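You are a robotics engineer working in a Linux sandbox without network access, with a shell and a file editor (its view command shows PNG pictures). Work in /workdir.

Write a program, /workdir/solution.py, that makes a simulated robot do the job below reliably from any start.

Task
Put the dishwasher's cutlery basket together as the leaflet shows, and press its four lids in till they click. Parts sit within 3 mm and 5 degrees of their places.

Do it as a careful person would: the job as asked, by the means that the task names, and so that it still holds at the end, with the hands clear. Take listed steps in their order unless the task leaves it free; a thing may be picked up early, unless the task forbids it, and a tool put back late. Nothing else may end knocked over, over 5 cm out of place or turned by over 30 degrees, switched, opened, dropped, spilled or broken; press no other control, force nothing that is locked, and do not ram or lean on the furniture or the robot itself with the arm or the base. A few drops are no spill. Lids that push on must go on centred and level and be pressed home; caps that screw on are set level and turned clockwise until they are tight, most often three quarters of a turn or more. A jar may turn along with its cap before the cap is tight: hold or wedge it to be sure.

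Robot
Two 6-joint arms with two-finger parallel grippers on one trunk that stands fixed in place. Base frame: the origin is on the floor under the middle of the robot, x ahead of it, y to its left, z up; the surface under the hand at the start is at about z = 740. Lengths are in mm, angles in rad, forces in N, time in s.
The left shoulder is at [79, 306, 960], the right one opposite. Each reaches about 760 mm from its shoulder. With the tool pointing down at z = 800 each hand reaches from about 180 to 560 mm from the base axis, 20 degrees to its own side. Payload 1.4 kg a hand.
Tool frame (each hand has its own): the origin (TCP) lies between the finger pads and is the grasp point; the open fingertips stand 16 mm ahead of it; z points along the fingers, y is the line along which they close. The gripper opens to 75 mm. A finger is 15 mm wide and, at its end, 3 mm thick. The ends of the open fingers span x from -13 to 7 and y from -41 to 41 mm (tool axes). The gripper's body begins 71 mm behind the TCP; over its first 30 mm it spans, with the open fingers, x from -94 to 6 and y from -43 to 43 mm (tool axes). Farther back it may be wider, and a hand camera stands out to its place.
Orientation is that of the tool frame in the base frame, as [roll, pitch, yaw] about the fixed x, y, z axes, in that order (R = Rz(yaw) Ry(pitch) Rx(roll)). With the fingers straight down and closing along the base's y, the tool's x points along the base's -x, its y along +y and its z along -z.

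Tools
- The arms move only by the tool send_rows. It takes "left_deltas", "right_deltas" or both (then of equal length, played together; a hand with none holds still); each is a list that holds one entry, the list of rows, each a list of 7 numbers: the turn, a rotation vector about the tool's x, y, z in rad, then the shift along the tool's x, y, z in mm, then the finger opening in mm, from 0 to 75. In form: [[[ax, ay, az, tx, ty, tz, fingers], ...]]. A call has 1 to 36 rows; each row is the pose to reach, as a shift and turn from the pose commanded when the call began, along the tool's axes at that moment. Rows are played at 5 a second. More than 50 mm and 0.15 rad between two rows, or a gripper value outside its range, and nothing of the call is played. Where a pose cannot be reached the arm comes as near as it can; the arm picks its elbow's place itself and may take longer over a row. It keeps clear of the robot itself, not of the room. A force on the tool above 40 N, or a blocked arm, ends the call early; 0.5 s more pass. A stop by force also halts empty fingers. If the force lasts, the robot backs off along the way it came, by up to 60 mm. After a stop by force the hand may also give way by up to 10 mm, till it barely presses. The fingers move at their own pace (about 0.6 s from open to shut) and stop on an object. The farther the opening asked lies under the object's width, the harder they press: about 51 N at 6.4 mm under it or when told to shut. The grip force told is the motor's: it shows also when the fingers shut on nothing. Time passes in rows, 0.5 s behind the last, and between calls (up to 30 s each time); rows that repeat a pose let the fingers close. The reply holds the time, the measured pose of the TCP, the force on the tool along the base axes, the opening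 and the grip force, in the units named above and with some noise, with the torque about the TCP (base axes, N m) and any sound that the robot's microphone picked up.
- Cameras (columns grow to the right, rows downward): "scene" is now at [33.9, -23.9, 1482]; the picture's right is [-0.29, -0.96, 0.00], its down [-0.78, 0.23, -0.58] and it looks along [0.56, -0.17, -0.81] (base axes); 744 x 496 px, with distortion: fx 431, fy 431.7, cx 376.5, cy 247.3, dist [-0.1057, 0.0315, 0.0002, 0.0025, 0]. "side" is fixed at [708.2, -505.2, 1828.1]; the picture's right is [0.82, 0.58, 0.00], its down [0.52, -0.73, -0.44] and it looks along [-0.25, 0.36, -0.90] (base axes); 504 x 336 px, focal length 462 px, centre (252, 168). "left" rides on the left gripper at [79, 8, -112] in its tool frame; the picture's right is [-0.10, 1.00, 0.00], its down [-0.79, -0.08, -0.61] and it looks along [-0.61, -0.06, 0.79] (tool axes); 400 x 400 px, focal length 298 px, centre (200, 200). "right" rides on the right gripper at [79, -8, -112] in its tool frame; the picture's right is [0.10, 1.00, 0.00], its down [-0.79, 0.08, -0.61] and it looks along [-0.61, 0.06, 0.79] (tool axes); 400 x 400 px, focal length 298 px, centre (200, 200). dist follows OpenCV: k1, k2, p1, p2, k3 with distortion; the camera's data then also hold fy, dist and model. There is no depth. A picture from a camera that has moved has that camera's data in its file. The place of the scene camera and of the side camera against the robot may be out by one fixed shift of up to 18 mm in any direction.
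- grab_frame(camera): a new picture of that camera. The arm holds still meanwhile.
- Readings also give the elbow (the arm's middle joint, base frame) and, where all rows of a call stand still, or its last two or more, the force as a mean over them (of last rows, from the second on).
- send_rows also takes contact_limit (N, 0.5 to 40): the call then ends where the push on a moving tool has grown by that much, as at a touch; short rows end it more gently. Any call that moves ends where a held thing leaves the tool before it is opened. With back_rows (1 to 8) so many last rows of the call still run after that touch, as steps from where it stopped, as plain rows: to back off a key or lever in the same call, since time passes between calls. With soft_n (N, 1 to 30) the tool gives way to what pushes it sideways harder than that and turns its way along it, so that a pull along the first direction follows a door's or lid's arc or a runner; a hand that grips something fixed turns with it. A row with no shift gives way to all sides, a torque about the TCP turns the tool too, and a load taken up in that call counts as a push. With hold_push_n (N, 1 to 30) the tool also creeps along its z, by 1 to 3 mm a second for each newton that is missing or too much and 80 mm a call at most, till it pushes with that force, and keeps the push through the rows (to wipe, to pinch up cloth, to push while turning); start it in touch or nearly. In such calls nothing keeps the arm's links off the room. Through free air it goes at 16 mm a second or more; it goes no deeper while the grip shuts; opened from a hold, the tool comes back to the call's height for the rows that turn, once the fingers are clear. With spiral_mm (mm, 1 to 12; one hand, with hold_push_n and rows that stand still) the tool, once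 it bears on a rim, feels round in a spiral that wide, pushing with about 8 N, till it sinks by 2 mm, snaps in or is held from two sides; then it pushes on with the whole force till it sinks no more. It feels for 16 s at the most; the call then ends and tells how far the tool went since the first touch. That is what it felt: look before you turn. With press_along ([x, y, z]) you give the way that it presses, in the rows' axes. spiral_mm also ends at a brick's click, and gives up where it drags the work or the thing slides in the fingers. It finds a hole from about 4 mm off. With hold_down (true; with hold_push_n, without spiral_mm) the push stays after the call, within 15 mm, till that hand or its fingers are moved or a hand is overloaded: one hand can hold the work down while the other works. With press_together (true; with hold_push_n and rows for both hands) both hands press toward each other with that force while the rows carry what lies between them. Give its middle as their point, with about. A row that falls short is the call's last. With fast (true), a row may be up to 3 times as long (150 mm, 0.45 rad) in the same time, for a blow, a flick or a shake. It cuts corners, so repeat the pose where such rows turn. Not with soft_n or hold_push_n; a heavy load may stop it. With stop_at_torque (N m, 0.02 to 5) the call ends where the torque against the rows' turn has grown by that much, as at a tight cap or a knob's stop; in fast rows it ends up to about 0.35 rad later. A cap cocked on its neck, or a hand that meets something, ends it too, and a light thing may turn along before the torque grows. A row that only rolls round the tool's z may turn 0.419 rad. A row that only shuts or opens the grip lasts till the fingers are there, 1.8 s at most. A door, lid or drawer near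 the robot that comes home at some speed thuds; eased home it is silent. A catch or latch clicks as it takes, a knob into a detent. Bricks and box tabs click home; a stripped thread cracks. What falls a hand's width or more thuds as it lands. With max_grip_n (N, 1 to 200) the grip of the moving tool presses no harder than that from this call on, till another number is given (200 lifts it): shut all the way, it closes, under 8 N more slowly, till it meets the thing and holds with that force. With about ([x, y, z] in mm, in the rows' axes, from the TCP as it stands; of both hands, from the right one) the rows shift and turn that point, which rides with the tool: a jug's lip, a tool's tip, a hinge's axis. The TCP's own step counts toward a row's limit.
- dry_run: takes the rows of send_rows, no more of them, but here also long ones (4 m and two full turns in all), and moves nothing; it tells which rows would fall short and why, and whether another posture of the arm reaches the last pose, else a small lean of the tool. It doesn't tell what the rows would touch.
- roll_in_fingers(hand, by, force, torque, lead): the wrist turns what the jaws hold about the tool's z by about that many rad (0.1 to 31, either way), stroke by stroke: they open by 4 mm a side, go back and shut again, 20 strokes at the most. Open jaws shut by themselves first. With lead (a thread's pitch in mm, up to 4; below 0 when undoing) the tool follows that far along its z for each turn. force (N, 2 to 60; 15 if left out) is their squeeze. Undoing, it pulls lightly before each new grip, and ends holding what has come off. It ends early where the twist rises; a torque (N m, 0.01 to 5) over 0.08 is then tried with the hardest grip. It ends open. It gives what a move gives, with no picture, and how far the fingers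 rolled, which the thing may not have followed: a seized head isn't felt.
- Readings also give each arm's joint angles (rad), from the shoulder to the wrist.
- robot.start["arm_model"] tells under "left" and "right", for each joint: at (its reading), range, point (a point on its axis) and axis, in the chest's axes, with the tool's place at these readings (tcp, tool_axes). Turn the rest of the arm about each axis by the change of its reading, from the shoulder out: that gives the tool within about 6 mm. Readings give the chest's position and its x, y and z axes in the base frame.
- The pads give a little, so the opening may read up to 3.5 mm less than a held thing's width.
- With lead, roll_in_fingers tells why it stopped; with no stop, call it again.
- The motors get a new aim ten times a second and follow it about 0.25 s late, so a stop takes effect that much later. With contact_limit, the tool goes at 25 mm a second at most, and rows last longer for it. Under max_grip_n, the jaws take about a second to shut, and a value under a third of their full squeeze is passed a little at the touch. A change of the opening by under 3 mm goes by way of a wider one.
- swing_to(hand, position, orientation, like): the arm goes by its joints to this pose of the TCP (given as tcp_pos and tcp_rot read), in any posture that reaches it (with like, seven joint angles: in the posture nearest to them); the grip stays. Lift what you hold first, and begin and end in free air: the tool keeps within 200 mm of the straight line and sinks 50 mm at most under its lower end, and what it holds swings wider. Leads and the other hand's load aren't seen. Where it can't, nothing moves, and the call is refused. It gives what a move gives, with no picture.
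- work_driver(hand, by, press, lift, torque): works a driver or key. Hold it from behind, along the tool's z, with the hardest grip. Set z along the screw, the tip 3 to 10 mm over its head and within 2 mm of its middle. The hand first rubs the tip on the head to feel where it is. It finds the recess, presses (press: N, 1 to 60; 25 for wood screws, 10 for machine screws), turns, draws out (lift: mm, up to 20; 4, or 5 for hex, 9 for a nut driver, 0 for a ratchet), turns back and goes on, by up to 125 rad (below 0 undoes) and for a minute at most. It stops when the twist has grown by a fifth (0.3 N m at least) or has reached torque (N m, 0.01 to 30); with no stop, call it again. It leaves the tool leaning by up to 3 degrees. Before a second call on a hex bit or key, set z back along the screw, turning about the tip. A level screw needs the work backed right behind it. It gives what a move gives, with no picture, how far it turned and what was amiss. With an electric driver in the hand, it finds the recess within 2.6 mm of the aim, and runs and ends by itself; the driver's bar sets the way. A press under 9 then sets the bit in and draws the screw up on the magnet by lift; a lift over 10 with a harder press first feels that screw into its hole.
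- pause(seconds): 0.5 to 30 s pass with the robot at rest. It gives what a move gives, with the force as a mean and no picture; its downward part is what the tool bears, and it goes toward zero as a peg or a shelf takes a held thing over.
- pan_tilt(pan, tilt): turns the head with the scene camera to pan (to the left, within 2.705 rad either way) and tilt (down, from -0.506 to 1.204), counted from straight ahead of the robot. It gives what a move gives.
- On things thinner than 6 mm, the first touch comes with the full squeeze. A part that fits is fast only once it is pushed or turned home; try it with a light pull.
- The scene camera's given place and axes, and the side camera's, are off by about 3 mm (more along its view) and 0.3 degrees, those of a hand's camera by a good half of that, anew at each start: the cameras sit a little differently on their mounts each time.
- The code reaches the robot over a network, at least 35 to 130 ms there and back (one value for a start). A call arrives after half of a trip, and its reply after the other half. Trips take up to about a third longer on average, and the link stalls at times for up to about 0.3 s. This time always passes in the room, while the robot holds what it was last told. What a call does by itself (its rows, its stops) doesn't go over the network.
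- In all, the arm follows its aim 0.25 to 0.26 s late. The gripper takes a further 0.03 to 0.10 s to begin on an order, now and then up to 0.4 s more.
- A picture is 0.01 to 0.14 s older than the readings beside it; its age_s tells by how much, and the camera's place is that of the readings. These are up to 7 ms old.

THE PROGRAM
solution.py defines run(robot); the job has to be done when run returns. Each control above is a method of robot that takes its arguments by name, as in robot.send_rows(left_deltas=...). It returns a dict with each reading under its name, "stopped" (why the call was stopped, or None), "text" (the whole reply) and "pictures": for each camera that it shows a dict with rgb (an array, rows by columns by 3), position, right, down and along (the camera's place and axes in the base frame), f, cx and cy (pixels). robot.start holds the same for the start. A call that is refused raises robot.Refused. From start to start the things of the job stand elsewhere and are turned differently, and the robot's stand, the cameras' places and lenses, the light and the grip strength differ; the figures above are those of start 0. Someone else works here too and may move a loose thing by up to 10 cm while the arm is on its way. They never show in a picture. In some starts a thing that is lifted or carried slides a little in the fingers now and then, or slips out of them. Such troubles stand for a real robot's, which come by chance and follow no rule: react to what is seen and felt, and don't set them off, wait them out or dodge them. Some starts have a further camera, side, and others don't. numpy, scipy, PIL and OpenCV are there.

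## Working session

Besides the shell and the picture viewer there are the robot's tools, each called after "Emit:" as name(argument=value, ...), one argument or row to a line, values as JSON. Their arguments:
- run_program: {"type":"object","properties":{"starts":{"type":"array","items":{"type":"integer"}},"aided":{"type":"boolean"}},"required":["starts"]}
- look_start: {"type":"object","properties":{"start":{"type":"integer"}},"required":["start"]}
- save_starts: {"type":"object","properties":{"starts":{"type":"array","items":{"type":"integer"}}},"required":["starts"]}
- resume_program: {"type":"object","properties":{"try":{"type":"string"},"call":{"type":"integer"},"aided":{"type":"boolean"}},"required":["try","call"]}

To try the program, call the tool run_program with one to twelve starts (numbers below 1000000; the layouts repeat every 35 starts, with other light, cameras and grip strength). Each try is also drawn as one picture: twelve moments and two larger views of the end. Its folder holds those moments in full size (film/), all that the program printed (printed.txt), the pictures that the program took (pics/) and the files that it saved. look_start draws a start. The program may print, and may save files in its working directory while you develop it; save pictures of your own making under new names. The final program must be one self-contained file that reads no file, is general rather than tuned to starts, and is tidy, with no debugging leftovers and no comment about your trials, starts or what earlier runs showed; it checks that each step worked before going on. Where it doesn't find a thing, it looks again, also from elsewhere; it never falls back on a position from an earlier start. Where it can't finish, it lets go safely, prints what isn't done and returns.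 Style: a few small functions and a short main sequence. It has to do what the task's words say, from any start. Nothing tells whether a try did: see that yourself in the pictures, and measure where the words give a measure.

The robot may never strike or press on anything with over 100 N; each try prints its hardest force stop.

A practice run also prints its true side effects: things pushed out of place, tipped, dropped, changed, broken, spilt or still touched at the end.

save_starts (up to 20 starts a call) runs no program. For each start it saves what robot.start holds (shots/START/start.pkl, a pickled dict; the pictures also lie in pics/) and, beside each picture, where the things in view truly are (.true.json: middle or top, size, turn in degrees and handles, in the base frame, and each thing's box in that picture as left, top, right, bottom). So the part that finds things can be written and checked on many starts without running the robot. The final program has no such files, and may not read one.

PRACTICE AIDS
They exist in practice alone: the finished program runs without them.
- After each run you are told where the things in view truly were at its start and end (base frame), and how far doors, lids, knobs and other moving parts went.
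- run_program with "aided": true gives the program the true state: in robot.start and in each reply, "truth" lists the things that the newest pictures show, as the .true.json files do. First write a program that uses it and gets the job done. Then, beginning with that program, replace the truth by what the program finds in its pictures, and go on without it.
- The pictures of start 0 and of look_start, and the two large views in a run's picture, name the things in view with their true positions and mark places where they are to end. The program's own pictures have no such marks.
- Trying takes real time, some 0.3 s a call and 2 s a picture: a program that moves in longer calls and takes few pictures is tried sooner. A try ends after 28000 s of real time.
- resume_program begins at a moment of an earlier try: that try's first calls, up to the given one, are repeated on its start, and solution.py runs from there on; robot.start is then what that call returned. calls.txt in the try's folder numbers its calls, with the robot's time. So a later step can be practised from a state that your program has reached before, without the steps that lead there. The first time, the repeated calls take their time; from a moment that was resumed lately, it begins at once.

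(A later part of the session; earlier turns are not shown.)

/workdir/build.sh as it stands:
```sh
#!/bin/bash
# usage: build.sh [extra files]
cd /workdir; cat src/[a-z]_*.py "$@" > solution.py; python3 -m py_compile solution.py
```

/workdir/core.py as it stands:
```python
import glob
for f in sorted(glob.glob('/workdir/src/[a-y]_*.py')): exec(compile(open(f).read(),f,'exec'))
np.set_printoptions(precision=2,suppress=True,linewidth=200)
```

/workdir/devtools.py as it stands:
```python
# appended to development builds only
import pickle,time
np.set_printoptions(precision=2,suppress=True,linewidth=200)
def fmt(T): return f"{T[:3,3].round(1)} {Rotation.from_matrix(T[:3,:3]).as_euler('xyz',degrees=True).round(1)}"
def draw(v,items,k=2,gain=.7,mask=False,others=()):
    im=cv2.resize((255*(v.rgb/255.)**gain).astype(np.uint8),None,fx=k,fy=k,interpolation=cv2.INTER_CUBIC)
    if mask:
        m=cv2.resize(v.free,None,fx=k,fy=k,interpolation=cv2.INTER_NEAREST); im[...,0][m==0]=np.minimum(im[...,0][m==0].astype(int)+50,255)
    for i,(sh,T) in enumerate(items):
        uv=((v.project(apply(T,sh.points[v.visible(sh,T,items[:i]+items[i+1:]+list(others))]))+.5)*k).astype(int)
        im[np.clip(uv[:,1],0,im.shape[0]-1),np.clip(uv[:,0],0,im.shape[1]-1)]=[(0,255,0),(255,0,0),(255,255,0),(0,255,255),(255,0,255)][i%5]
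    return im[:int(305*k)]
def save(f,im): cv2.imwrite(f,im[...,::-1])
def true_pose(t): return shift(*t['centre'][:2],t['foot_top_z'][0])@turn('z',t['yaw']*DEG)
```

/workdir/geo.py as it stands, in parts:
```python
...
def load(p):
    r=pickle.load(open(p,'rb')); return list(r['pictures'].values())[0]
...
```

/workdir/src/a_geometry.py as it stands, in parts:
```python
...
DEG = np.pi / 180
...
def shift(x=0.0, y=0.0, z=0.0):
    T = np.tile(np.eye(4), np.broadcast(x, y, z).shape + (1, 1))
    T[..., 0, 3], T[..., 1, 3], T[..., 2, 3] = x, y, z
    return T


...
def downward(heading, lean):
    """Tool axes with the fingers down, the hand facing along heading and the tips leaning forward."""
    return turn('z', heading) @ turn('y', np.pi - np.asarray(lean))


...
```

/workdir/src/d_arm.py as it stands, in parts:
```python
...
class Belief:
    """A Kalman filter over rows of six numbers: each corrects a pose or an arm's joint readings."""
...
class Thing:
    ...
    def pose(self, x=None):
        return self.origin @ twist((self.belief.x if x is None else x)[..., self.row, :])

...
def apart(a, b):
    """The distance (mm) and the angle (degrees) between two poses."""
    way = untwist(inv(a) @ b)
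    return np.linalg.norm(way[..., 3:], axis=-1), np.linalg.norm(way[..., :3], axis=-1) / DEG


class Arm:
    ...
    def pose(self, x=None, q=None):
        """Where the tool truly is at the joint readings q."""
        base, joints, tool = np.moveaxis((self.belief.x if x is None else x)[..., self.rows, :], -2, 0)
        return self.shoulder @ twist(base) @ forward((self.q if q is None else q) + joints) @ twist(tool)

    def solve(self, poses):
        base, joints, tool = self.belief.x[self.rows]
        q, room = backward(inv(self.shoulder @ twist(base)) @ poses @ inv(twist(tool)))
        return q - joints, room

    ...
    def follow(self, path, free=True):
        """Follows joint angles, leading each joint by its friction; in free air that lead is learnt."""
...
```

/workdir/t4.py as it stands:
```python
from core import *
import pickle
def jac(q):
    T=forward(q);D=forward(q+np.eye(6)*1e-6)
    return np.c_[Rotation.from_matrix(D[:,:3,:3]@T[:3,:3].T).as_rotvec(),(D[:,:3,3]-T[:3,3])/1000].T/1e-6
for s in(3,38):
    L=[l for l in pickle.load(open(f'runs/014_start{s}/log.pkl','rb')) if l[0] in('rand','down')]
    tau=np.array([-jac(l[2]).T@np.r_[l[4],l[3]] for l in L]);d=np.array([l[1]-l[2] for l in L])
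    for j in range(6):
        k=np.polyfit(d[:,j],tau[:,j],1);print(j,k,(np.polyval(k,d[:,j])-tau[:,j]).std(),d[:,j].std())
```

```bash
cd /workdir; sed -i 's/for s in(24,59)/for s in(3,38)/; s/013_start/014_start/' t4.py; python3 t4.py
```

```text
0 [73.58 -0.06] 0.20361329675350773 0.005072649514122489
1 [77.92 -0.26] 0.8937279011313229 0.022229223422323714
2 [112.    -0.81] 0.562703110350014 0.011940972944314652
3 [ 8.54 -0.13] 0.6730693432966466 0.03154995670409848
4 [ 9.53 -0.02] 0.12021634877470322 0.010549096333183527
5 [ 6.93 -0.02] 0.03562474400458761 0.007818525420437289
0 [56.76 -0.09] 0.2869265663961721 0.005408199592993437
1 [78.89 -0.2 ] 0.8057980366499533 0.02269989337365679
2 [92.35 -0.24] 0.6133353308470266 0.012735542150374401
3 [10.52 -0.08] 0.6248304956967268 0.03276520511951686
4 [ 7.13 -0.01] 0.12604951072268855 0.011125171744215637
5 [ 6.94 -0.01] 0.04359788942002394 0.00834491082454051
```

```bash
cd /workdir; cat > exp3.py <<'E'
def run(robot):
    B=Belief();L=Arm(robot,B,'left',1);R=Arm(robot,B,'right',-1);out=[]
    def travel(a,G):
        a.opening=0
        q,room=a.solve(G)
        if room<.05: print('UNREACH',room)
        n=int(max(np.abs(q-a.q).max()/.08,apart(a.pose(),G)[0]/28))+2
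        s=np.linspace(0,1,n+1)[1:];s=s*s*(3-2*s)
        a.follow(a.q+np.outer(s,q-a.q))
    park=lambda a:travel(a,shift(260,400*a.side,1000)@downward(0,0))
    park(L)
    for a in(R,L):
        for x,y,hd,ln in((270,170,-10,-5),(335,60,-5,3),(390,210,-45,3)):
            travel(a,shift(x,y*a.side,975)@downward(hd*a.side*DEG,ln*DEG))
            r=robot.grab_frame(camera=a.name);out.append((a.name,a.reply,r))
        if a is R: park(a)
    pickle.dump((robot.start,out),open('survey.pkl','wb'))
E
./build.sh devtools.py exp3.py
```

```text
(no output)
```

Emit:
run_program(
  starts=[0,1,5,8,14,17,21,24,29,33,34,22],
  aided=true,
)

```text
start 0: the program ran to its end; ended at 22 s after 14 calls; force stops 0; side effects: none; picture: runs/015_start0/film.png
truly, at the start (base frame, mm): dishwasher cutlery basket middle [560.0, -107.0, 787.0], turned -95.0 degrees; basket divider middle [535.0, 136.0, 787.0], turned 9.0 degrees; basket divider middle [542.0, 97.0, 787.0], turned 9.0 degrees; basket divider middle [548.0, 57.0, 787.0], turned 9.0 degrees; basket handle middle [528.0, -315.0, 813.0], turned 27.0 degrees; slotted basket lid middle [314.0, 127.0, 751.0], turned -176.0 degrees; slotted basket lid middle [417.0, -120.0, 751.0], turned -117.0 degrees; slotted basket lid middle [350.0, -226.0, 751.0], turned 9.0 degrees; slotted basket lid middle [372.0, -321.0, 751.0], turned 4.0 degrees; gear cover middle [328.0, 451.0, 752.0], turned -90.0 degrees; toothed window arm middle [324.0, 280.0, 746.0], turned -88.0 degrees; bronze foot bearing middle [425.0, 406.0, 746.0], turned -90.0 degrees; thumb nut middle [425.0, 466.0, 747.0], turned -90.0 degrees; toothed window arm middle [408.0, 280.0, 746.0], turned -93.0 degrees; handle stand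 middle [528.0, -315.0, 751.0], turned 27.0 degrees; spacer ring middle [500.0, 261.0, 744.0], turned -90.0 degrees
truly, at the end (base frame, mm): dishwasher cutlery basket middle [560.0, -107.0, 787.0], turned -95.0 degrees; basket divider middle [535.0, 136.0, 787.0], turned 9.0 degrees; basket divider middle [542.0, 97.0, 787.0], turned 9.0 degrees; basket divider middle [548.0, 57.0, 787.0], turned 9.0 degrees; basket handle middle [528.0, -315.0, 813.0], turned 27.0 degrees; slotted basket lid middle [314.0, 127.0, 751.0], turned -176.0 degrees; slotted basket lid middle [417.0, -120.0, 751.0], turned -117.0 degrees; slotted basket lid middle [350.0, -226.0, 751.0], turned 9.0 degrees; slotted basket lid middle [372.0, -321.0, 751.0], turned 4.0 degrees; toothed window arm middle [408.0, 280.0, 746.0], turned -93.0 degrees; toothed window arm middle [324.0, 280.0, 746.0], turned -88.0 degrees; spacer ring middle [500.0, 203.0, 744.0], turned -90.0 degrees; spacer ring middle [500.0, 261.0, 744.0], turned -90.0 degrees; track shoe middle [560.0, 203.0, 746.0], turned -90.0 degrees; track shoe middle [560.0, 261.0, 746.0], turned -90.0 degrees; divider stand middle [542.0, 97.0, 751.0], turned 9.0 degrees

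start 1: the program ran to its end; ended at 26 s after 14 calls; force stops 0; side effects: none; picture: runs/015_start1/film.png
truly, at the start (base frame, mm): dishwasher cutlery basket middle [430.0, -94.0, 787.0], turned 34.0 degrees; basket divider middle [415.0, 136.0, 787.0], turned 4.0 degrees; basket divider middle [418.0, 96.0, 787.0], turned 4.0 degrees; basket divider middle [421.0, 56.0, 787.0], turned 4.0 degrees; basket handle middle [438.0, -308.0, 813.0], turned 0.0 degrees; slotted basket lid middle [209.0, -135.0, 751.0], turned -16.0 degrees; slotted basket lid middle [231.0, 149.0, 751.0], turned -131.0 degrees; slotted basket lid middle [223.0, 34.0, 751.0], turned 98.0 degrees; slotted basket lid middle [274.0, -276.0, 751.0], turned -119.0 degrees; handle stand middle [438.0, -308.0, 751.0], turned 0.0 degrees; divider stand middle [418.0, 96.0, 751.0], turned 4.0 degrees; spacer ring middle [400.0, 253.0, 744.0], turned -90.0 degrees; bamboo linen tray middle [400.0, -505.0, 762.0], turned -90.0 degrees; track shoe middle [460.0, 253.0, 746.0], turned -90.0 degrees; spacer ring middle [400.0, 311.0, 744.0], turned -90.0 degrees; toothed window arm middle [308.0, 330.0, 746.0], turned -93.0 degrees
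truly, at the end (base frame, mm): dishwasher cutlery basket middle [430.0, -94.0, 787.0], turned 34.0 degrees; basket divider middle [415.0, 136.0, 787.0], turned 4.0 degrees; basket divider middle [418.0, 96.0, 787.0], turned 4.0 degrees; basket divider middle [421.0, 56.0, 787.0], turned 4.0 degrees; basket handle middle [438.0, -308.0, 813.0], turned 0.0 degrees; slotted basket lid middle [209.0, -135.0, 751.0], turned -16.0 degrees; slotted basket lid middle [231.0, 149.0, 751.0], turned -131.0 degrees; slotted basket lid middle [223.0, 34.0, 751.0], turned 98.0 degrees; slotted basket lid middle [274.0, -276.0, 751.0], turned -119.0 degrees; spacer ring middle [400.0, 253.0, 744.0], turned -90.0 degrees; track shoe middle [460.0, 253.0, 746.0], turned -90.0 degrees; spacer ring middle [400.0, 311.0, 744.0], turned -90.0 degrees; divider stand middle [418.0, 96.0, 751.0], turned 4.0 degrees; track shoe middle [460.0, 311.0, 746.0], turned -90.0 degrees; toothed window arm middle [308.0, 330.0, 746.0], turned -93.0 degrees; bamboo linen tray middle [400.0, -505.0, 762.0], turned -90.0 degrees

start 5: the program ran to its end; ended at 21 s after 14 calls; force stops 0; side effects: none; picture: runs/015_start5/film.png
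truly, at the start (base frame, mm): dishwasher cutlery basket middle [565.0, -23.0, 787.0], turned -3.0 degrees; basket divider middle [487.0, 294.0, 787.0], turned -1.0 degrees; basket divider middle [486.0, 254.0, 787.0], turned -1.0 degrees; basket divider middle [485.0, 214.0, 787.0], turned -1.0 degrees; basket handle middle [563.0, -160.0, 813.0], turned -7.0 degrees; slotted basket lid middle [603.0, 128.0, 751.0], turned 31.0 degrees; slotted basket lid middle [444.0, 128.0, 751.0], turned -149.0 degrees; slotted basket lid middle [376.0, 14.0, 751.0], turned -176.0 degrees; slotted basket lid middle [374.0, -134.0, 751.0], turned -104.0 degrees; toothed window arm middle [374.0, 430.0, 746.0], turned -88.0 degrees; gear cover middle [378.0, 601.0, 752.0], turned -90.0 degrees; handle stand middle [563.0, -160.0, 751.0], turned -7.0 degrees; toothed window arm middle [458.0, 430.0, 746.0], turned -93.0 degrees; bronze foot bearing middle [475.0, 556.0, 746.0], turned -90.0 degrees; thumb nut middle [475.0, 616.0, 747.0], turned -90.0 degrees; spacer ring middle [550.0, 411.0, 744.0], turned -90.0 degrees
truly, at the end (base frame, mm): dishwasher cutlery basket middle [565.0, -23.0, 787.0], turned -3.0 degrees; basket divider middle [487.0, 294.0, 787.0], turned -1.0 degrees; basket divider middle [486.0, 254.0, 787.0], turned -1.0 degrees; basket divider middle [485.0, 214.0, 787.0], turned -1.0 degrees; basket handle middle [563.0, -160.0, 813.0], turned -7.0 degrees; slotted basket lid middle [603.0, 128.0, 751.0], turned 31.0 degrees; slotted basket lid middle [444.0, 128.0, 751.0], turned -149.0 degrees; slotted basket lid middle [376.0, 14.0, 751.0], turned -176.0 degrees; slotted basket lid middle [374.0, -134.0, 751.0], turned -104.0 degrees; divider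 stand middle [486.0, 254.0, 751.0], turned -1.0 degrees; spacer ring middle [550.0, 353.0, 744.0], turned -90.0 degrees; toothed window arm middle [374.0, 430.0, 746.0], turned -88.0 degrees; toothed window arm middle [458.0, 430.0, 746.0], turned -93.0 degrees; spacer ring middle [550.0, 411.0, 744.0], turned -90.0 degrees; track shoe middle [610.0, 353.0, 746.0], turned -90.0 degrees; track shoe middle [610.0, 411.0, 746.0], turned -90.0 degrees

start 8: the program ran to its end; ended at 22 s after 14 calls; force stops 0; side effects: none; picture: runs/015_start8/film.png
truly, at the start (base frame, mm): dishwasher cutlery basket middle [489.0, -47.0, 787.0], turned -94.0 degrees; basket divider middle [459.0, 221.0, 787.0], turned 36.0 degrees; basket divider middle [482.0, 188.0, 787.0], turned 36.0 degrees; basket divider middle [506.0, 156.0, 787.0], turned 36.0 degrees; basket handle middle [560.0, -221.0, 813.0], turned -7.0 degrees; slotted basket lid middle [341.0, 229.0, 751.0], turned -157.0 degrees; slotted basket lid middle [355.0, 105.0, 751.0], turned 77.0 degrees; slotted basket lid middle [292.0, -46.0, 751.0], turned 156.0 degrees; slotted basket lid middle [303.0, -221.0, 751.0], turned -61.0 degrees; toothed window arm middle [274.0, 380.0, 746.0], turned -88.0 degrees; gear cover middle [278.0, 551.0, 752.0], turned -90.0 degrees; toothed window arm middle [358.0, 380.0, 746.0], turned -93.0 degrees; bronze foot bearing middle [375.0, 506.0, 746.0], turned -90.0 degrees; thumb nut middle [375.0, 566.0, 747.0], turned -90.0 degrees; spacer ring middle [450.0, 361.0, 744.0], turned -90.0 degrees; handle stand middle [560.0, -221.0, 751.0], turned -7.0 degrees
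truly, at the end (base frame, mm): dishwasher cutlery basket middle [489.0, -47.0, 787.0], turned -94.0 degrees; basket divider middle [459.0, 221.0, 787.0], turned 36.0 degrees; basket divider middle [482.0, 188.0, 787.0], turned 36.0 degrees; basket divider middle [506.0, 156.0, 787.0], turned 36.0 degrees; basket handle middle [560.0, -221.0, 813.0], turned -7.0 degrees; slotted basket lid middle [341.0, 229.0, 751.0], turned -157.0 degrees; slotted basket lid middle [355.0, 105.0, 751.0], turned 77.0 degrees; slotted basket lid middle [292.0, -46.0, 751.0], turned 156.0 degrees; slotted basket lid middle [303.0, -221.0, 751.0], turned -61.0 degrees; divider stand middle [482.0, 188.0, 751.0], turned 36.0 degrees; spacer ring middle [450.0, 303.0, 744.0], turned -90.0 degrees; track shoe middle [510.0, 303.0, 746.0], turned -90.0 degrees; toothed window arm middle [358.0, 380.0, 746.0], turned -93.0 degrees; track shoe middle [510.0, 361.0, 746.0], turned -90.0 degrees; toothed window arm middle [274.0, 380.0, 746.0], turned -88.0 degrees; bamboo linen tray middle [450.0, -455.0, 762.0], turned -90.0 degrees

start 14: the program ran to its end; ended at 22 s after 14 calls; force stops 0; side effects: none; picture: runs/015_start14/film.png
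truly, at the start (base frame, mm): dishwasher cutlery basket middle [509.0, -99.0, 787.0], turned -2.0 degrees; basket divider middle [517.0, 250.0, 787.0], turned 5.0 degrees; basket divider middle [520.0, 210.0, 787.0], turned 5.0 degrees; basket divider middle [523.0, 170.0, 787.0], turned 5.0 degrees; basket handle middle [467.0, -199.0, 813.0], turned -2.0 degrees; slotted basket lid middle [385.0, 227.0, 751.0], turned -151.0 degrees; slotted basket lid middle [356.0, 55.0, 751.0], turned 50.0 degrees; slotted basket lid middle [301.0, -115.0, 751.0], turned 88.0 degrees; slotted basket lid middle [523.0, 62.0, 751.0], turned -177.0 degrees; gear cover middle [328.0, 551.0, 752.0], turned -90.0 degrees; toothed window arm middle [323.0, 380.0, 746.0], turned -88.0 degrees; toothed window arm middle [407.0, 380.0, 746.0], turned -93.0 degrees; bronze foot bearing middle [425.0, 506.0, 746.0], turned -90.0 degrees; handle stand middle [467.0, -199.0, 751.0], turned -2.0 degrees; thumb nut middle [425.0, 566.0, 747.0], turned -90.0 degrees; spacer ring middle [500.0, 361.0, 744.0], turned -90.0 degrees
truly, at the end (base frame, mm): dishwasher cutlery basket middle [509.0, -99.0, 787.0], turned -2.0 degrees; basket divider middle [517.0, 250.0, 787.0], turned 5.0 degrees; basket divider middle [520.0, 210.0, 787.0], turned 5.0 degrees; basket divider middle [523.0, 170.0, 787.0], turned 5.0 degrees; basket handle middle [467.0, -199.0, 813.0], turned -2.0 degrees; slotted basket lid middle [385.0, 227.0, 751.0], turned -151.0 degrees; slotted basket lid middle [356.0, 55.0, 751.0], turned 50.0 degrees; slotted basket lid middle [301.0, -115.0, 751.0], turned 88.0 degrees; slotted basket lid middle [523.0, 62.0, 751.0], turned -177.0 degrees; divider stand middle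 [520.0, 210.0, 751.0], turned 5.0 degrees; spacer ring middle [500.0, 303.0, 744.0], turned -90.0 degrees; spacer ring middle [500.0, 361.0, 744.0], turned -90.0 degrees; toothed window arm middle [407.0, 380.0, 746.0], turned -93.0 degrees; track shoe middle [560.0, 303.0, 746.0], turned -90.0 degrees; toothed window arm middle [323.0, 380.0, 746.0], turned -88.0 degrees; track shoe middle [560.0, 361.0, 746.0], turned -90.0 degrees

start 17: the program ran to its end; ended at 24 s after 14 calls; force stops 0; side effects: none; picture: runs/015_start17/film.png
truly, at the start (base frame, mm): dishwasher cutlery basket middle [422.0, 94.0, 787.0], turned -117.0 degrees; basket divider middle [476.0, 340.0, 787.0], turned 0.0 degrees; basket divider middle [476.0, 300.0, 787.0], turned 0.0 degrees; basket divider middle [476.0, 260.0, 787.0], turned 0.0 degrees; basket handle middle [537.0, -143.0, 813.0], turned -17.0 degrees; slotted basket lid middle [262.0, 243.0, 751.0], turned 107.0 degrees; slotted basket lid middle [356.0, 274.0, 751.0], turned -79.0 degrees; slotted basket lid middle [255.0, 53.0, 751.0], turned 19.0 degrees; slotted basket lid middle [323.0, -91.0, 751.0], turned 83.0 degrees; toothed window arm middle [274.0, 480.0, 746.0], turned -88.0 degrees; toothed window arm middle [358.0, 480.0, 746.0], turned -93.0 degrees; gear cover middle [278.0, 651.0, 752.0], turned -90.0 degrees; bronze foot bearing middle [375.0, 606.0, 746.0], turned -90.0 degrees; thumb nut middle [375.0, 666.0, 747.0], turned -90.0 degrees; spacer ring middle [450.0, 461.0, 744.0], turned -90.0 degrees; spacer ring middle [450.0, 403.0, 744.0], turned -90.0 degrees
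truly, at the end (base frame, mm): dishwasher cutlery basket middle [422.0, 94.0, 787.0], turned -117.0 degrees; basket divider middle [476.0, 340.0, 787.0], turned 0.0 degrees; basket divider middle [476.0, 300.0, 787.0], turned 0.0 degrees; basket divider middle [476.0, 260.0, 787.0], turned 0.0 degrees; basket handle middle [537.0, -143.0, 813.0], turned -17.0 degrees; slotted basket lid middle [262.0, 243.0, 751.0], turned 107.0 degrees; slotted basket lid middle [356.0, 274.0, 751.0], turned -79.0 degrees; slotted basket lid middle [255.0, 53.0, 751.0], turned 19.0 degrees; slotted basket lid middle [323.0, -91.0, 751.0], turned 83.0 degrees; divider stand middle [476.0, 300.0, 751.0], turned 0.0 degrees; spacer ring middle [450.0, 403.0, 744.0], turned -90.0 degrees; leaflet middle [673.0, 190.0, 873.0], turned -84.0 degrees; bamboo linen tray middle [450.0, -355.0, 762.0], turned -90.0 degrees; track shoe middle [510.0, 403.0, 746.0], turned -90.0 degrees; spacer ring middle [450.0, 461.0, 744.0], turned -90.0 degrees; track shoe middle [510.0, 461.0, 746.0], turned -90.0 degrees

start 21: the program ran to its end; ended at 22 s after 14 calls; force stops 0; side effects: none; picture: runs/015_start21/film.png
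truly, at the start (base frame, mm): dishwasher cutlery basket middle [557.0, 46.0, 787.0], turned -10.0 degrees; basket divider middle [507.0, 277.0, 787.0], turned 6.0 degrees; basket divider middle [511.0, 237.0, 787.0], turned 6.0 degrees; basket divider middle [515.0, 197.0, 787.0], turned 6.0 degrees; basket handle middle [564.0, -149.0, 813.0], turned 1.0 degrees; slotted basket lid middle [336.0, 189.0, 751.0], turned -71.0 degrees; slotted basket lid middle [381.0, 72.0, 751.0], turned 4.0 degrees; slotted basket lid middle [337.0, -23.0, 751.0], turned 171.0 degrees; slotted basket lid middle [368.0, -168.0, 751.0], turned 130.0 degrees; toothed window arm middle [323.0, 430.0, 746.0], turned -88.0 degrees; gear cover middle [328.0, 601.0, 752.0], turned -90.0 degrees; toothed window arm middle [407.0, 430.0, 746.0], turned -93.0 degrees; bronze foot bearing middle [425.0, 556.0, 746.0], turned -90.0 degrees; thumb nut middle [425.0, 616.0, 747.0], turned -90.0 degrees; spacer ring middle [500.0, 411.0, 744.0], turned -90.0 degrees; handle stand middle [564.0, -149.0, 751.0], turned 1.0 degrees
truly, at the end (base frame, mm): dishwasher cutlery basket middle [557.0, 46.0, 787.0], turned -10.0 degrees; basket divider middle [507.0, 277.0, 787.0], turned 6.0 degrees; basket divider middle [511.0, 237.0, 787.0], turned 6.0 degrees; basket divider middle [515.0, 197.0, 787.0], turned 6.0 degrees; basket handle middle [564.0, -149.0, 813.0], turned 1.0 degrees; slotted basket lid middle [336.0, 189.0, 751.0], turned -71.0 degrees; slotted basket lid middle [381.0, 72.0, 751.0], turned 4.0 degrees; slotted basket lid middle [337.0, -23.0, 751.0], turned 171.0 degrees; slotted basket lid middle [368.0, -168.0, 751.0], turned 130.0 degrees; divider stand middle [511.0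, 237.0, 751.0], turned 6.0 degrees; spacer ring middle [500.0, 353.0, 744.0], turned -90.0 degrees; track shoe middle [560.0, 353.0, 746.0], turned -90.0 degrees; spacer ring middle [500.0, 411.0, 744.0], turned -90.0 degrees; toothed window arm middle [407.0, 430.0, 746.0], turned -93.0 degrees; toothed window arm middle [323.0, 430.0, 746.0], turned -88.0 degrees; track shoe middle [560.0, 411.0, 746.0], turned -90.0 degrees

start 24: the program ran to its end; ended at 21 s after 14 calls; force stops 0; side effects: none; picture: runs/015_start24/film.png
truly, at the start (base frame, mm): dishwasher cutlery basket middle [615.0, -19.0, 787.0], turned 20.0 degrees; basket divider middle [553.0, 218.0, 787.0], turned 0.0 degrees; basket divider middle [553.0, 178.0, 787.0], turned 0.0 degrees; basket divider middle [553.0, 138.0, 787.0], turned 0.0 degrees; basket handle middle [545.0, -178.0, 813.0], turned 14.0 degrees; slotted basket lid middle [435.0, 283.0, 751.0], turned -60.0 degrees; slotted basket lid middle [421.0, 127.0, 751.0], turned -171.0 degrees; slotted basket lid middle [437.0, -26.0, 751.0], turned -90.0 degrees; slotted basket lid middle [399.0, -173.0, 751.0], turned -105.0 degrees; toothed window arm middle [424.0, 430.0, 746.0], turned -88.0 degrees; gear cover middle [428.0, 601.0, 752.0], turned -90.0 degrees; handle stand middle [545.0, -178.0, 751.0], turned 14.0 degrees; toothed window arm middle [508.0, 430.0, 746.0], turned -93.0 degrees; bronze foot bearing middle [525.0, 556.0, 746.0], turned -90.0 degrees; thumb nut middle [525.0, 616.0, 747.0], turned -90.0 degrees; spacer ring middle [600.0, 411.0, 744.0], turned -90.0 degrees
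truly, at the end (base frame, mm): dishwasher cutlery basket middle [615.0, -19.0, 787.0], turned 20.0 degrees; basket divider middle [553.0, 218.0, 787.0], turned 0.0 degrees; basket divider middle [553.0, 178.0, 787.0], turned 0.0 degrees; basket divider middle [553.0, 138.0, 787.0], turned 0.0 degrees; basket handle middle [545.0, -178.0, 813.0], turned 14.0 degrees; slotted basket lid middle [435.0, 283.0, 751.0], turned -60.0 degrees; slotted basket lid middle [421.0, 127.0, 751.0], turned -171.0 degrees; slotted basket lid middle [437.0, -26.0, 751.0], turned -90.0 degrees; slotted basket lid middle [399.0, -173.0, 751.0], turned -105.0 degrees; divider stand middle [553.0, 178.0, 751.0], turned 0.0 degrees; toothed window arm middle [424.0, 430.0, 746.0], turned -88.0 degrees; spacer ring middle [600.0, 353.0, 744.0], turned -90.0 degrees; toothed window arm middle [508.0, 430.0, 746.0], turned -93.0 degrees; spacer ring middle [600.0, 411.0, 744.0], turned -90.0 degrees; bamboo linen tray middle [600.0, -405.0, 762.0], turned -90.0 degrees; handle stand middle [545.0, -178.0, 751.0], turned 14.0 degrees

start 29: the program ran to its end; ended at 22 s after 14 calls; force stops 0; side effects: none; picture: runs/015_start29/film.png
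truly, at the start (base frame, mm): dishwasher cutlery basket middle [556.0, 91.0, 787.0], turned -103.0 degrees; basket divider middle [545.0, 346.0, 787.0], turned 9.0 degrees; basket divider middle [552.0, 307.0, 787.0], turned 9.0 degrees; basket divider middle [558.0, 267.0, 787.0], turned 9.0 degrees; basket handle middle [599.0, -125.0, 813.0], turned -4.0 degrees; slotted basket lid middle [346.0, 295.0, 751.0], turned 63.0 degrees; slotted basket lid middle [366.0, 135.0, 751.0], turned -82.0 degrees; slotted basket lid middle [337.0, -7.0, 751.0], turned 69.0 degrees; slotted basket lid middle [421.0, -7.0, 751.0], turned 91.0 degrees; toothed window arm middle [323.0, 480.0, 746.0], turned -88.0 degrees; gear cover middle [328.0, 651.0, 752.0], turned -90.0 degrees; toothed window arm middle [407.0, 480.0, 746.0], turned -93.0 degrees; bronze foot bearing middle [425.0, 606.0, 746.0], turned -90.0 degrees; thumb nut middle [425.0, 666.0, 747.0], turned -90.0 degrees; spacer ring middle [500.0, 461.0, 744.0], turned -90.0 degrees; spacer ring middle [500.0, 403.0, 744.0], turned -90.0 degrees
truly, at the end (base frame, mm): dishwasher cutlery basket middle [556.0, 91.0, 787.0], turned -103.0 degrees; basket divider middle [545.0, 346.0, 787.0], turned 9.0 degrees; basket divider middle [552.0, 307.0, 787.0], turned 9.0 degrees; basket divider middle [558.0, 267.0, 787.0], turned 9.0 degrees; basket handle middle [599.0, -125.0, 813.0], turned -4.0 degrees; slotted basket lid middle [346.0, 295.0, 751.0], turned 63.0 degrees; slotted basket lid middle [366.0, 135.0, 751.0], turned -82.0 degrees; slotted basket lid middle [337.0, -7.0, 751.0], turned 69.0 degrees; slotted basket lid middle [421.0, -7.0, 751.0], turned 91.0 degrees; divider stand middle [552.0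, 307.0, 751.0], turned 9.0 degrees; spacer ring middle [500.0, 403.0, 744.0], turned -90.0 degrees; track shoe middle [560.0, 403.0, 746.0], turned -90.0 degrees; bamboo linen tray middle [500.0, -355.0, 762.0], turned -90.0 degrees; spacer ring middle [500.0, 461.0, 744.0], turned -90.0 degrees; toothed window arm middle [407.0, 480.0, 746.0], turned -93.0 degrees; toothed window arm middle [323.0, 480.0, 746.0], turned -88.0 degrees

start 33: the program ran to its end; ended at 25 s after 14 calls; force stops 0; side effects: none; picture: runs/015_start33/film.png
truly, at the start (base frame, mm): dishwasher cutlery basket middle [445.0, -48.0, 787.0], turned 62.0 degrees; basket divider middle [331.0, 235.0, 787.0], turned -17.0 degrees; basket divider middle [320.0, 196.0, 787.0], turned -17.0 degrees; basket divider middle [308.0, 158.0, 787.0], turned -17.0 degrees; basket handle middle [395.0, -230.0, 813.0], turned -9.0 degrees; slotted basket lid middle [205.0, 223.0, 751.0], turned 71.0 degrees; slotted basket lid middle [238.0, 33.0, 751.0], turned 162.0 degrees; slotted basket lid middle [233.0, -96.0, 751.0], turned 38.0 degrees; slotted basket lid middle [231.0, -214.0, 751.0], turned 36.0 degrees; handle stand middle [395.0, -230.0, 751.0], turned -9.0 degrees; divider stand middle [320.0, 196.0, 751.0], turned -17.0 degrees; bamboo linen tray middle [400.0, -455.0, 762.0], turned -90.0 degrees; spacer ring middle [400.0, 303.0, 744.0], turned -90.0 degrees; track shoe middle [460.0, 303.0, 746.0], turned -90.0 degrees; toothed window arm middle [308.0, 380.0, 746.0], turned -93.0 degrees; toothed window arm middle [224.0, 380.0, 746.0], turned -88.0 degrees
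truly, at the end (base frame, mm): dishwasher cutlery basket middle [445.0, -48.0, 787.0], turned 62.0 degrees; basket divider middle [331.0, 235.0, 787.0], turned -17.0 degrees; basket divider middle [320.0, 196.0, 787.0], turned -17.0 degrees; basket divider middle [308.0, 158.0, 787.0], turned -17.0 degrees; basket handle middle [395.0, -230.0, 813.0], turned -9.0 degrees; slotted basket lid middle [205.0, 223.0, 751.0], turned 71.0 degrees; slotted basket lid middle [238.0, 33.0, 751.0], turned 162.0 degrees; slotted basket lid middle [233.0, -96.0, 751.0], turned 38.0 degrees; slotted basket lid middle [231.0, -214.0, 751.0], turned 36.0 degrees; divider stand middle [320.0, 196.0, 751.0], turned -17.0 degrees; track shoe middle [460.0, 303.0, 746.0], turned -90.0 degrees; bamboo linen tray middle [400.0, -455.0, 762.0], turned -90.0 degrees; toothed window arm middle [308.0, 380.0, 746.0], turned -93.0 degrees; handle stand middle [395.0, -230.0, 751.0], turned -9.0 degrees; toothed window arm middle [224.0, 380.0, 746.0], turned -88.0 degrees; leaflet middle [680.0, 13.0, 873.0], turned -91.0 degrees

start 34: the program ran to its end; ended at 22 s after 14 calls; force stops 0; side effects: none; picture: runs/015_start34/film.png
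truly, at the start (base frame, mm): dishwasher cutlery basket middle [480.0, -113.0, 787.0], turned -116.0 degrees; basket divider middle [448.0, 132.0, 787.0], turned -3.0 degrees; basket divider middle [446.0, 92.0, 787.0], turned -3.0 degrees; basket divider middle [444.0, 52.0, 787.0], turned -3.0 degrees; basket handle middle [500.0, -333.0, 813.0], turned -19.0 degrees; slotted basket lid middle [578.0, 133.0, 751.0], turned 99.0 degrees; slotted basket lid middle [343.0, 61.0, 751.0], turned 89.0 degrees; slotted basket lid middle [289.0, -166.0, 751.0], turned -73.0 degrees; slotted basket lid middle [308.0, -313.0, 751.0], turned 153.0 degrees; gear cover middle [278.0, 451.0, 752.0], turned -90.0 degrees; bronze foot bearing middle [375.0, 406.0, 746.0], turned -90.0 degrees; thumb nut middle [375.0, 466.0, 747.0], turned -90.0 degrees; toothed window arm middle [274.0, 280.0, 746.0], turned -88.0 degrees; toothed window arm middle [357.0, 280.0, 746.0], turned -93.0 degrees; handle stand middle [500.0, -333.0, 751.0], turned -19.0 degrees; spacer ring middle [450.0, 261.0, 744.0], turned -90.0 degrees
truly, at the end (base frame, mm): dishwasher cutlery basket middle [480.0, -113.0, 787.0], turned -116.0 degrees; basket divider middle [448.0, 132.0, 787.0], turned -3.0 degrees; basket divider middle [446.0, 92.0, 787.0], turned -3.0 degrees; basket divider middle [444.0, 52.0, 787.0], turned -3.0 degrees; basket handle middle [500.0, -333.0, 813.0], turned -19.0 degrees; slotted basket lid middle [578.0, 133.0, 751.0], turned 99.0 degrees; slotted basket lid middle [343.0, 61.0, 751.0], turned 89.0 degrees; slotted basket lid middle [289.0, -166.0, 751.0], turned -73.0 degrees; slotted basket lid middle [308.0, -313.0, 751.0], turned 153.0 degrees; spacer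 ring middle [450.0, 203.0, 744.0], turned -90.0 degrees; spacer ring middle [450.0, 261.0, 744.0], turned -90.0 degrees; toothed window arm middle [357.0, 280.0, 746.0], turned -93.0 degrees; track shoe middle [510.0, 203.0, 746.0], turned -90.0 degrees; divider stand middle [446.0, 92.0, 751.0], turned -3.0 degrees; track shoe middle [510.0, 261.0, 746.0], turned -90.0 degrees; toothed window arm middle [274.0, 280.0, 746.0], turned -88.0 degrees

start 22: the program ran to its end; ended at 23 s after 14 calls; force stops 0; side effects: none; picture: runs/015_start22/film.png
truly, at the start (base frame, mm): dishwasher cutlery basket middle [444.0, 65.0, 787.0], turned -88.0 degrees; basket divider middle [376.0, 337.0, 787.0], turned 13.0 degrees; basket divider middle [384.0, 298.0, 787.0], turned 13.0 degrees; basket divider middle [393.0, 259.0, 787.0], turned 13.0 degrees; basket handle middle [410.0, -97.0, 813.0], turned 15.0 degrees; slotted basket lid middle [213.0, 196.0, 751.0], turned 97.0 degrees; slotted basket lid middle [316.0, 138.0, 751.0], turned 55.0 degrees; slotted basket lid middle [270.0, 8.0, 751.0], turned 142.0 degrees; slotted basket lid middle [233.0, -134.0, 751.0], turned -104.0 degrees; divider stand middle [384.0, 298.0, 751.0], turned 13.0 degrees; handle stand middle [410.0, -97.0, 751.0], turned 15.0 degrees; spacer ring middle [400.0, 403.0, 744.0], turned -90.0 degrees; track shoe middle [460.0, 403.0, 746.0], turned -90.0 degrees; spacer ring middle [400.0, 461.0, 744.0], turned -90.0 degrees; toothed window arm middle [308.0, 480.0, 746.0], turned -93.0 degrees; track shoe middle [460.0, 461.0, 746.0], turned -90.0 degrees
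truly, at the end (base frame, mm): dishwasher cutlery basket middle [444.0, 65.0, 787.0], turned -88.0 degrees; basket divider middle [376.0, 337.0, 787.0], turned 13.0 degrees; basket divider middle [384.0, 298.0, 787.0], turned 13.0 degrees; basket divider middle [393.0, 259.0, 787.0], turned 13.0 degrees; basket handle middle [410.0, -97.0, 813.0], turned 15.0 degrees; slotted basket lid middle [213.0, 196.0, 751.0], turned 97.0 degrees; slotted basket lid middle [316.0, 138.0, 751.0], turned 55.0 degrees; slotted basket lid middle [270.0, 8.0, 751.0], turned 142.0 degrees; slotted basket lid middle [233.0, -134.0, 751.0], turned -104.0 degrees; divider stand middle [384.0, 298.0, 751.0], turned 13.0 degrees; bamboo linen tray middle [400.0, -355.0, 762.0], turned -90.0 degrees; spacer ring middle [400.0, 403.0, 744.0], turned -90.0 degrees; track shoe middle [460.0, 403.0, 746.0], turned -90.0 degrees; leaflet middle [632.0, 46.0, 873.0], turned -91.0 degrees; spacer ring middle [400.0, 461.0, 744.0], turned -90.0 degrees; track shoe middle [460.0, 461.0, 746.0], turned -90.0 degrees
```

```bash
cd /workdir; python3 - <<'E'
import pickle,numpy as np,cv2
rows=[]
for s in(0,5,17,24,34):
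    st,out=pickle.load(open(f'runs/015_start{s}/survey.pkl','rb'))
    rows.append(np.hstack([cv2.resize(r['pictures'][h]['rgb'][:300],None,fx=.75,fy=.75,interpolation=cv2.INTER_AREA) for h,_,r in out]))
cv2.imwrite('v/m.png',np.vstack(rows)[...,::-1])
E
```

```text
(no output)
```

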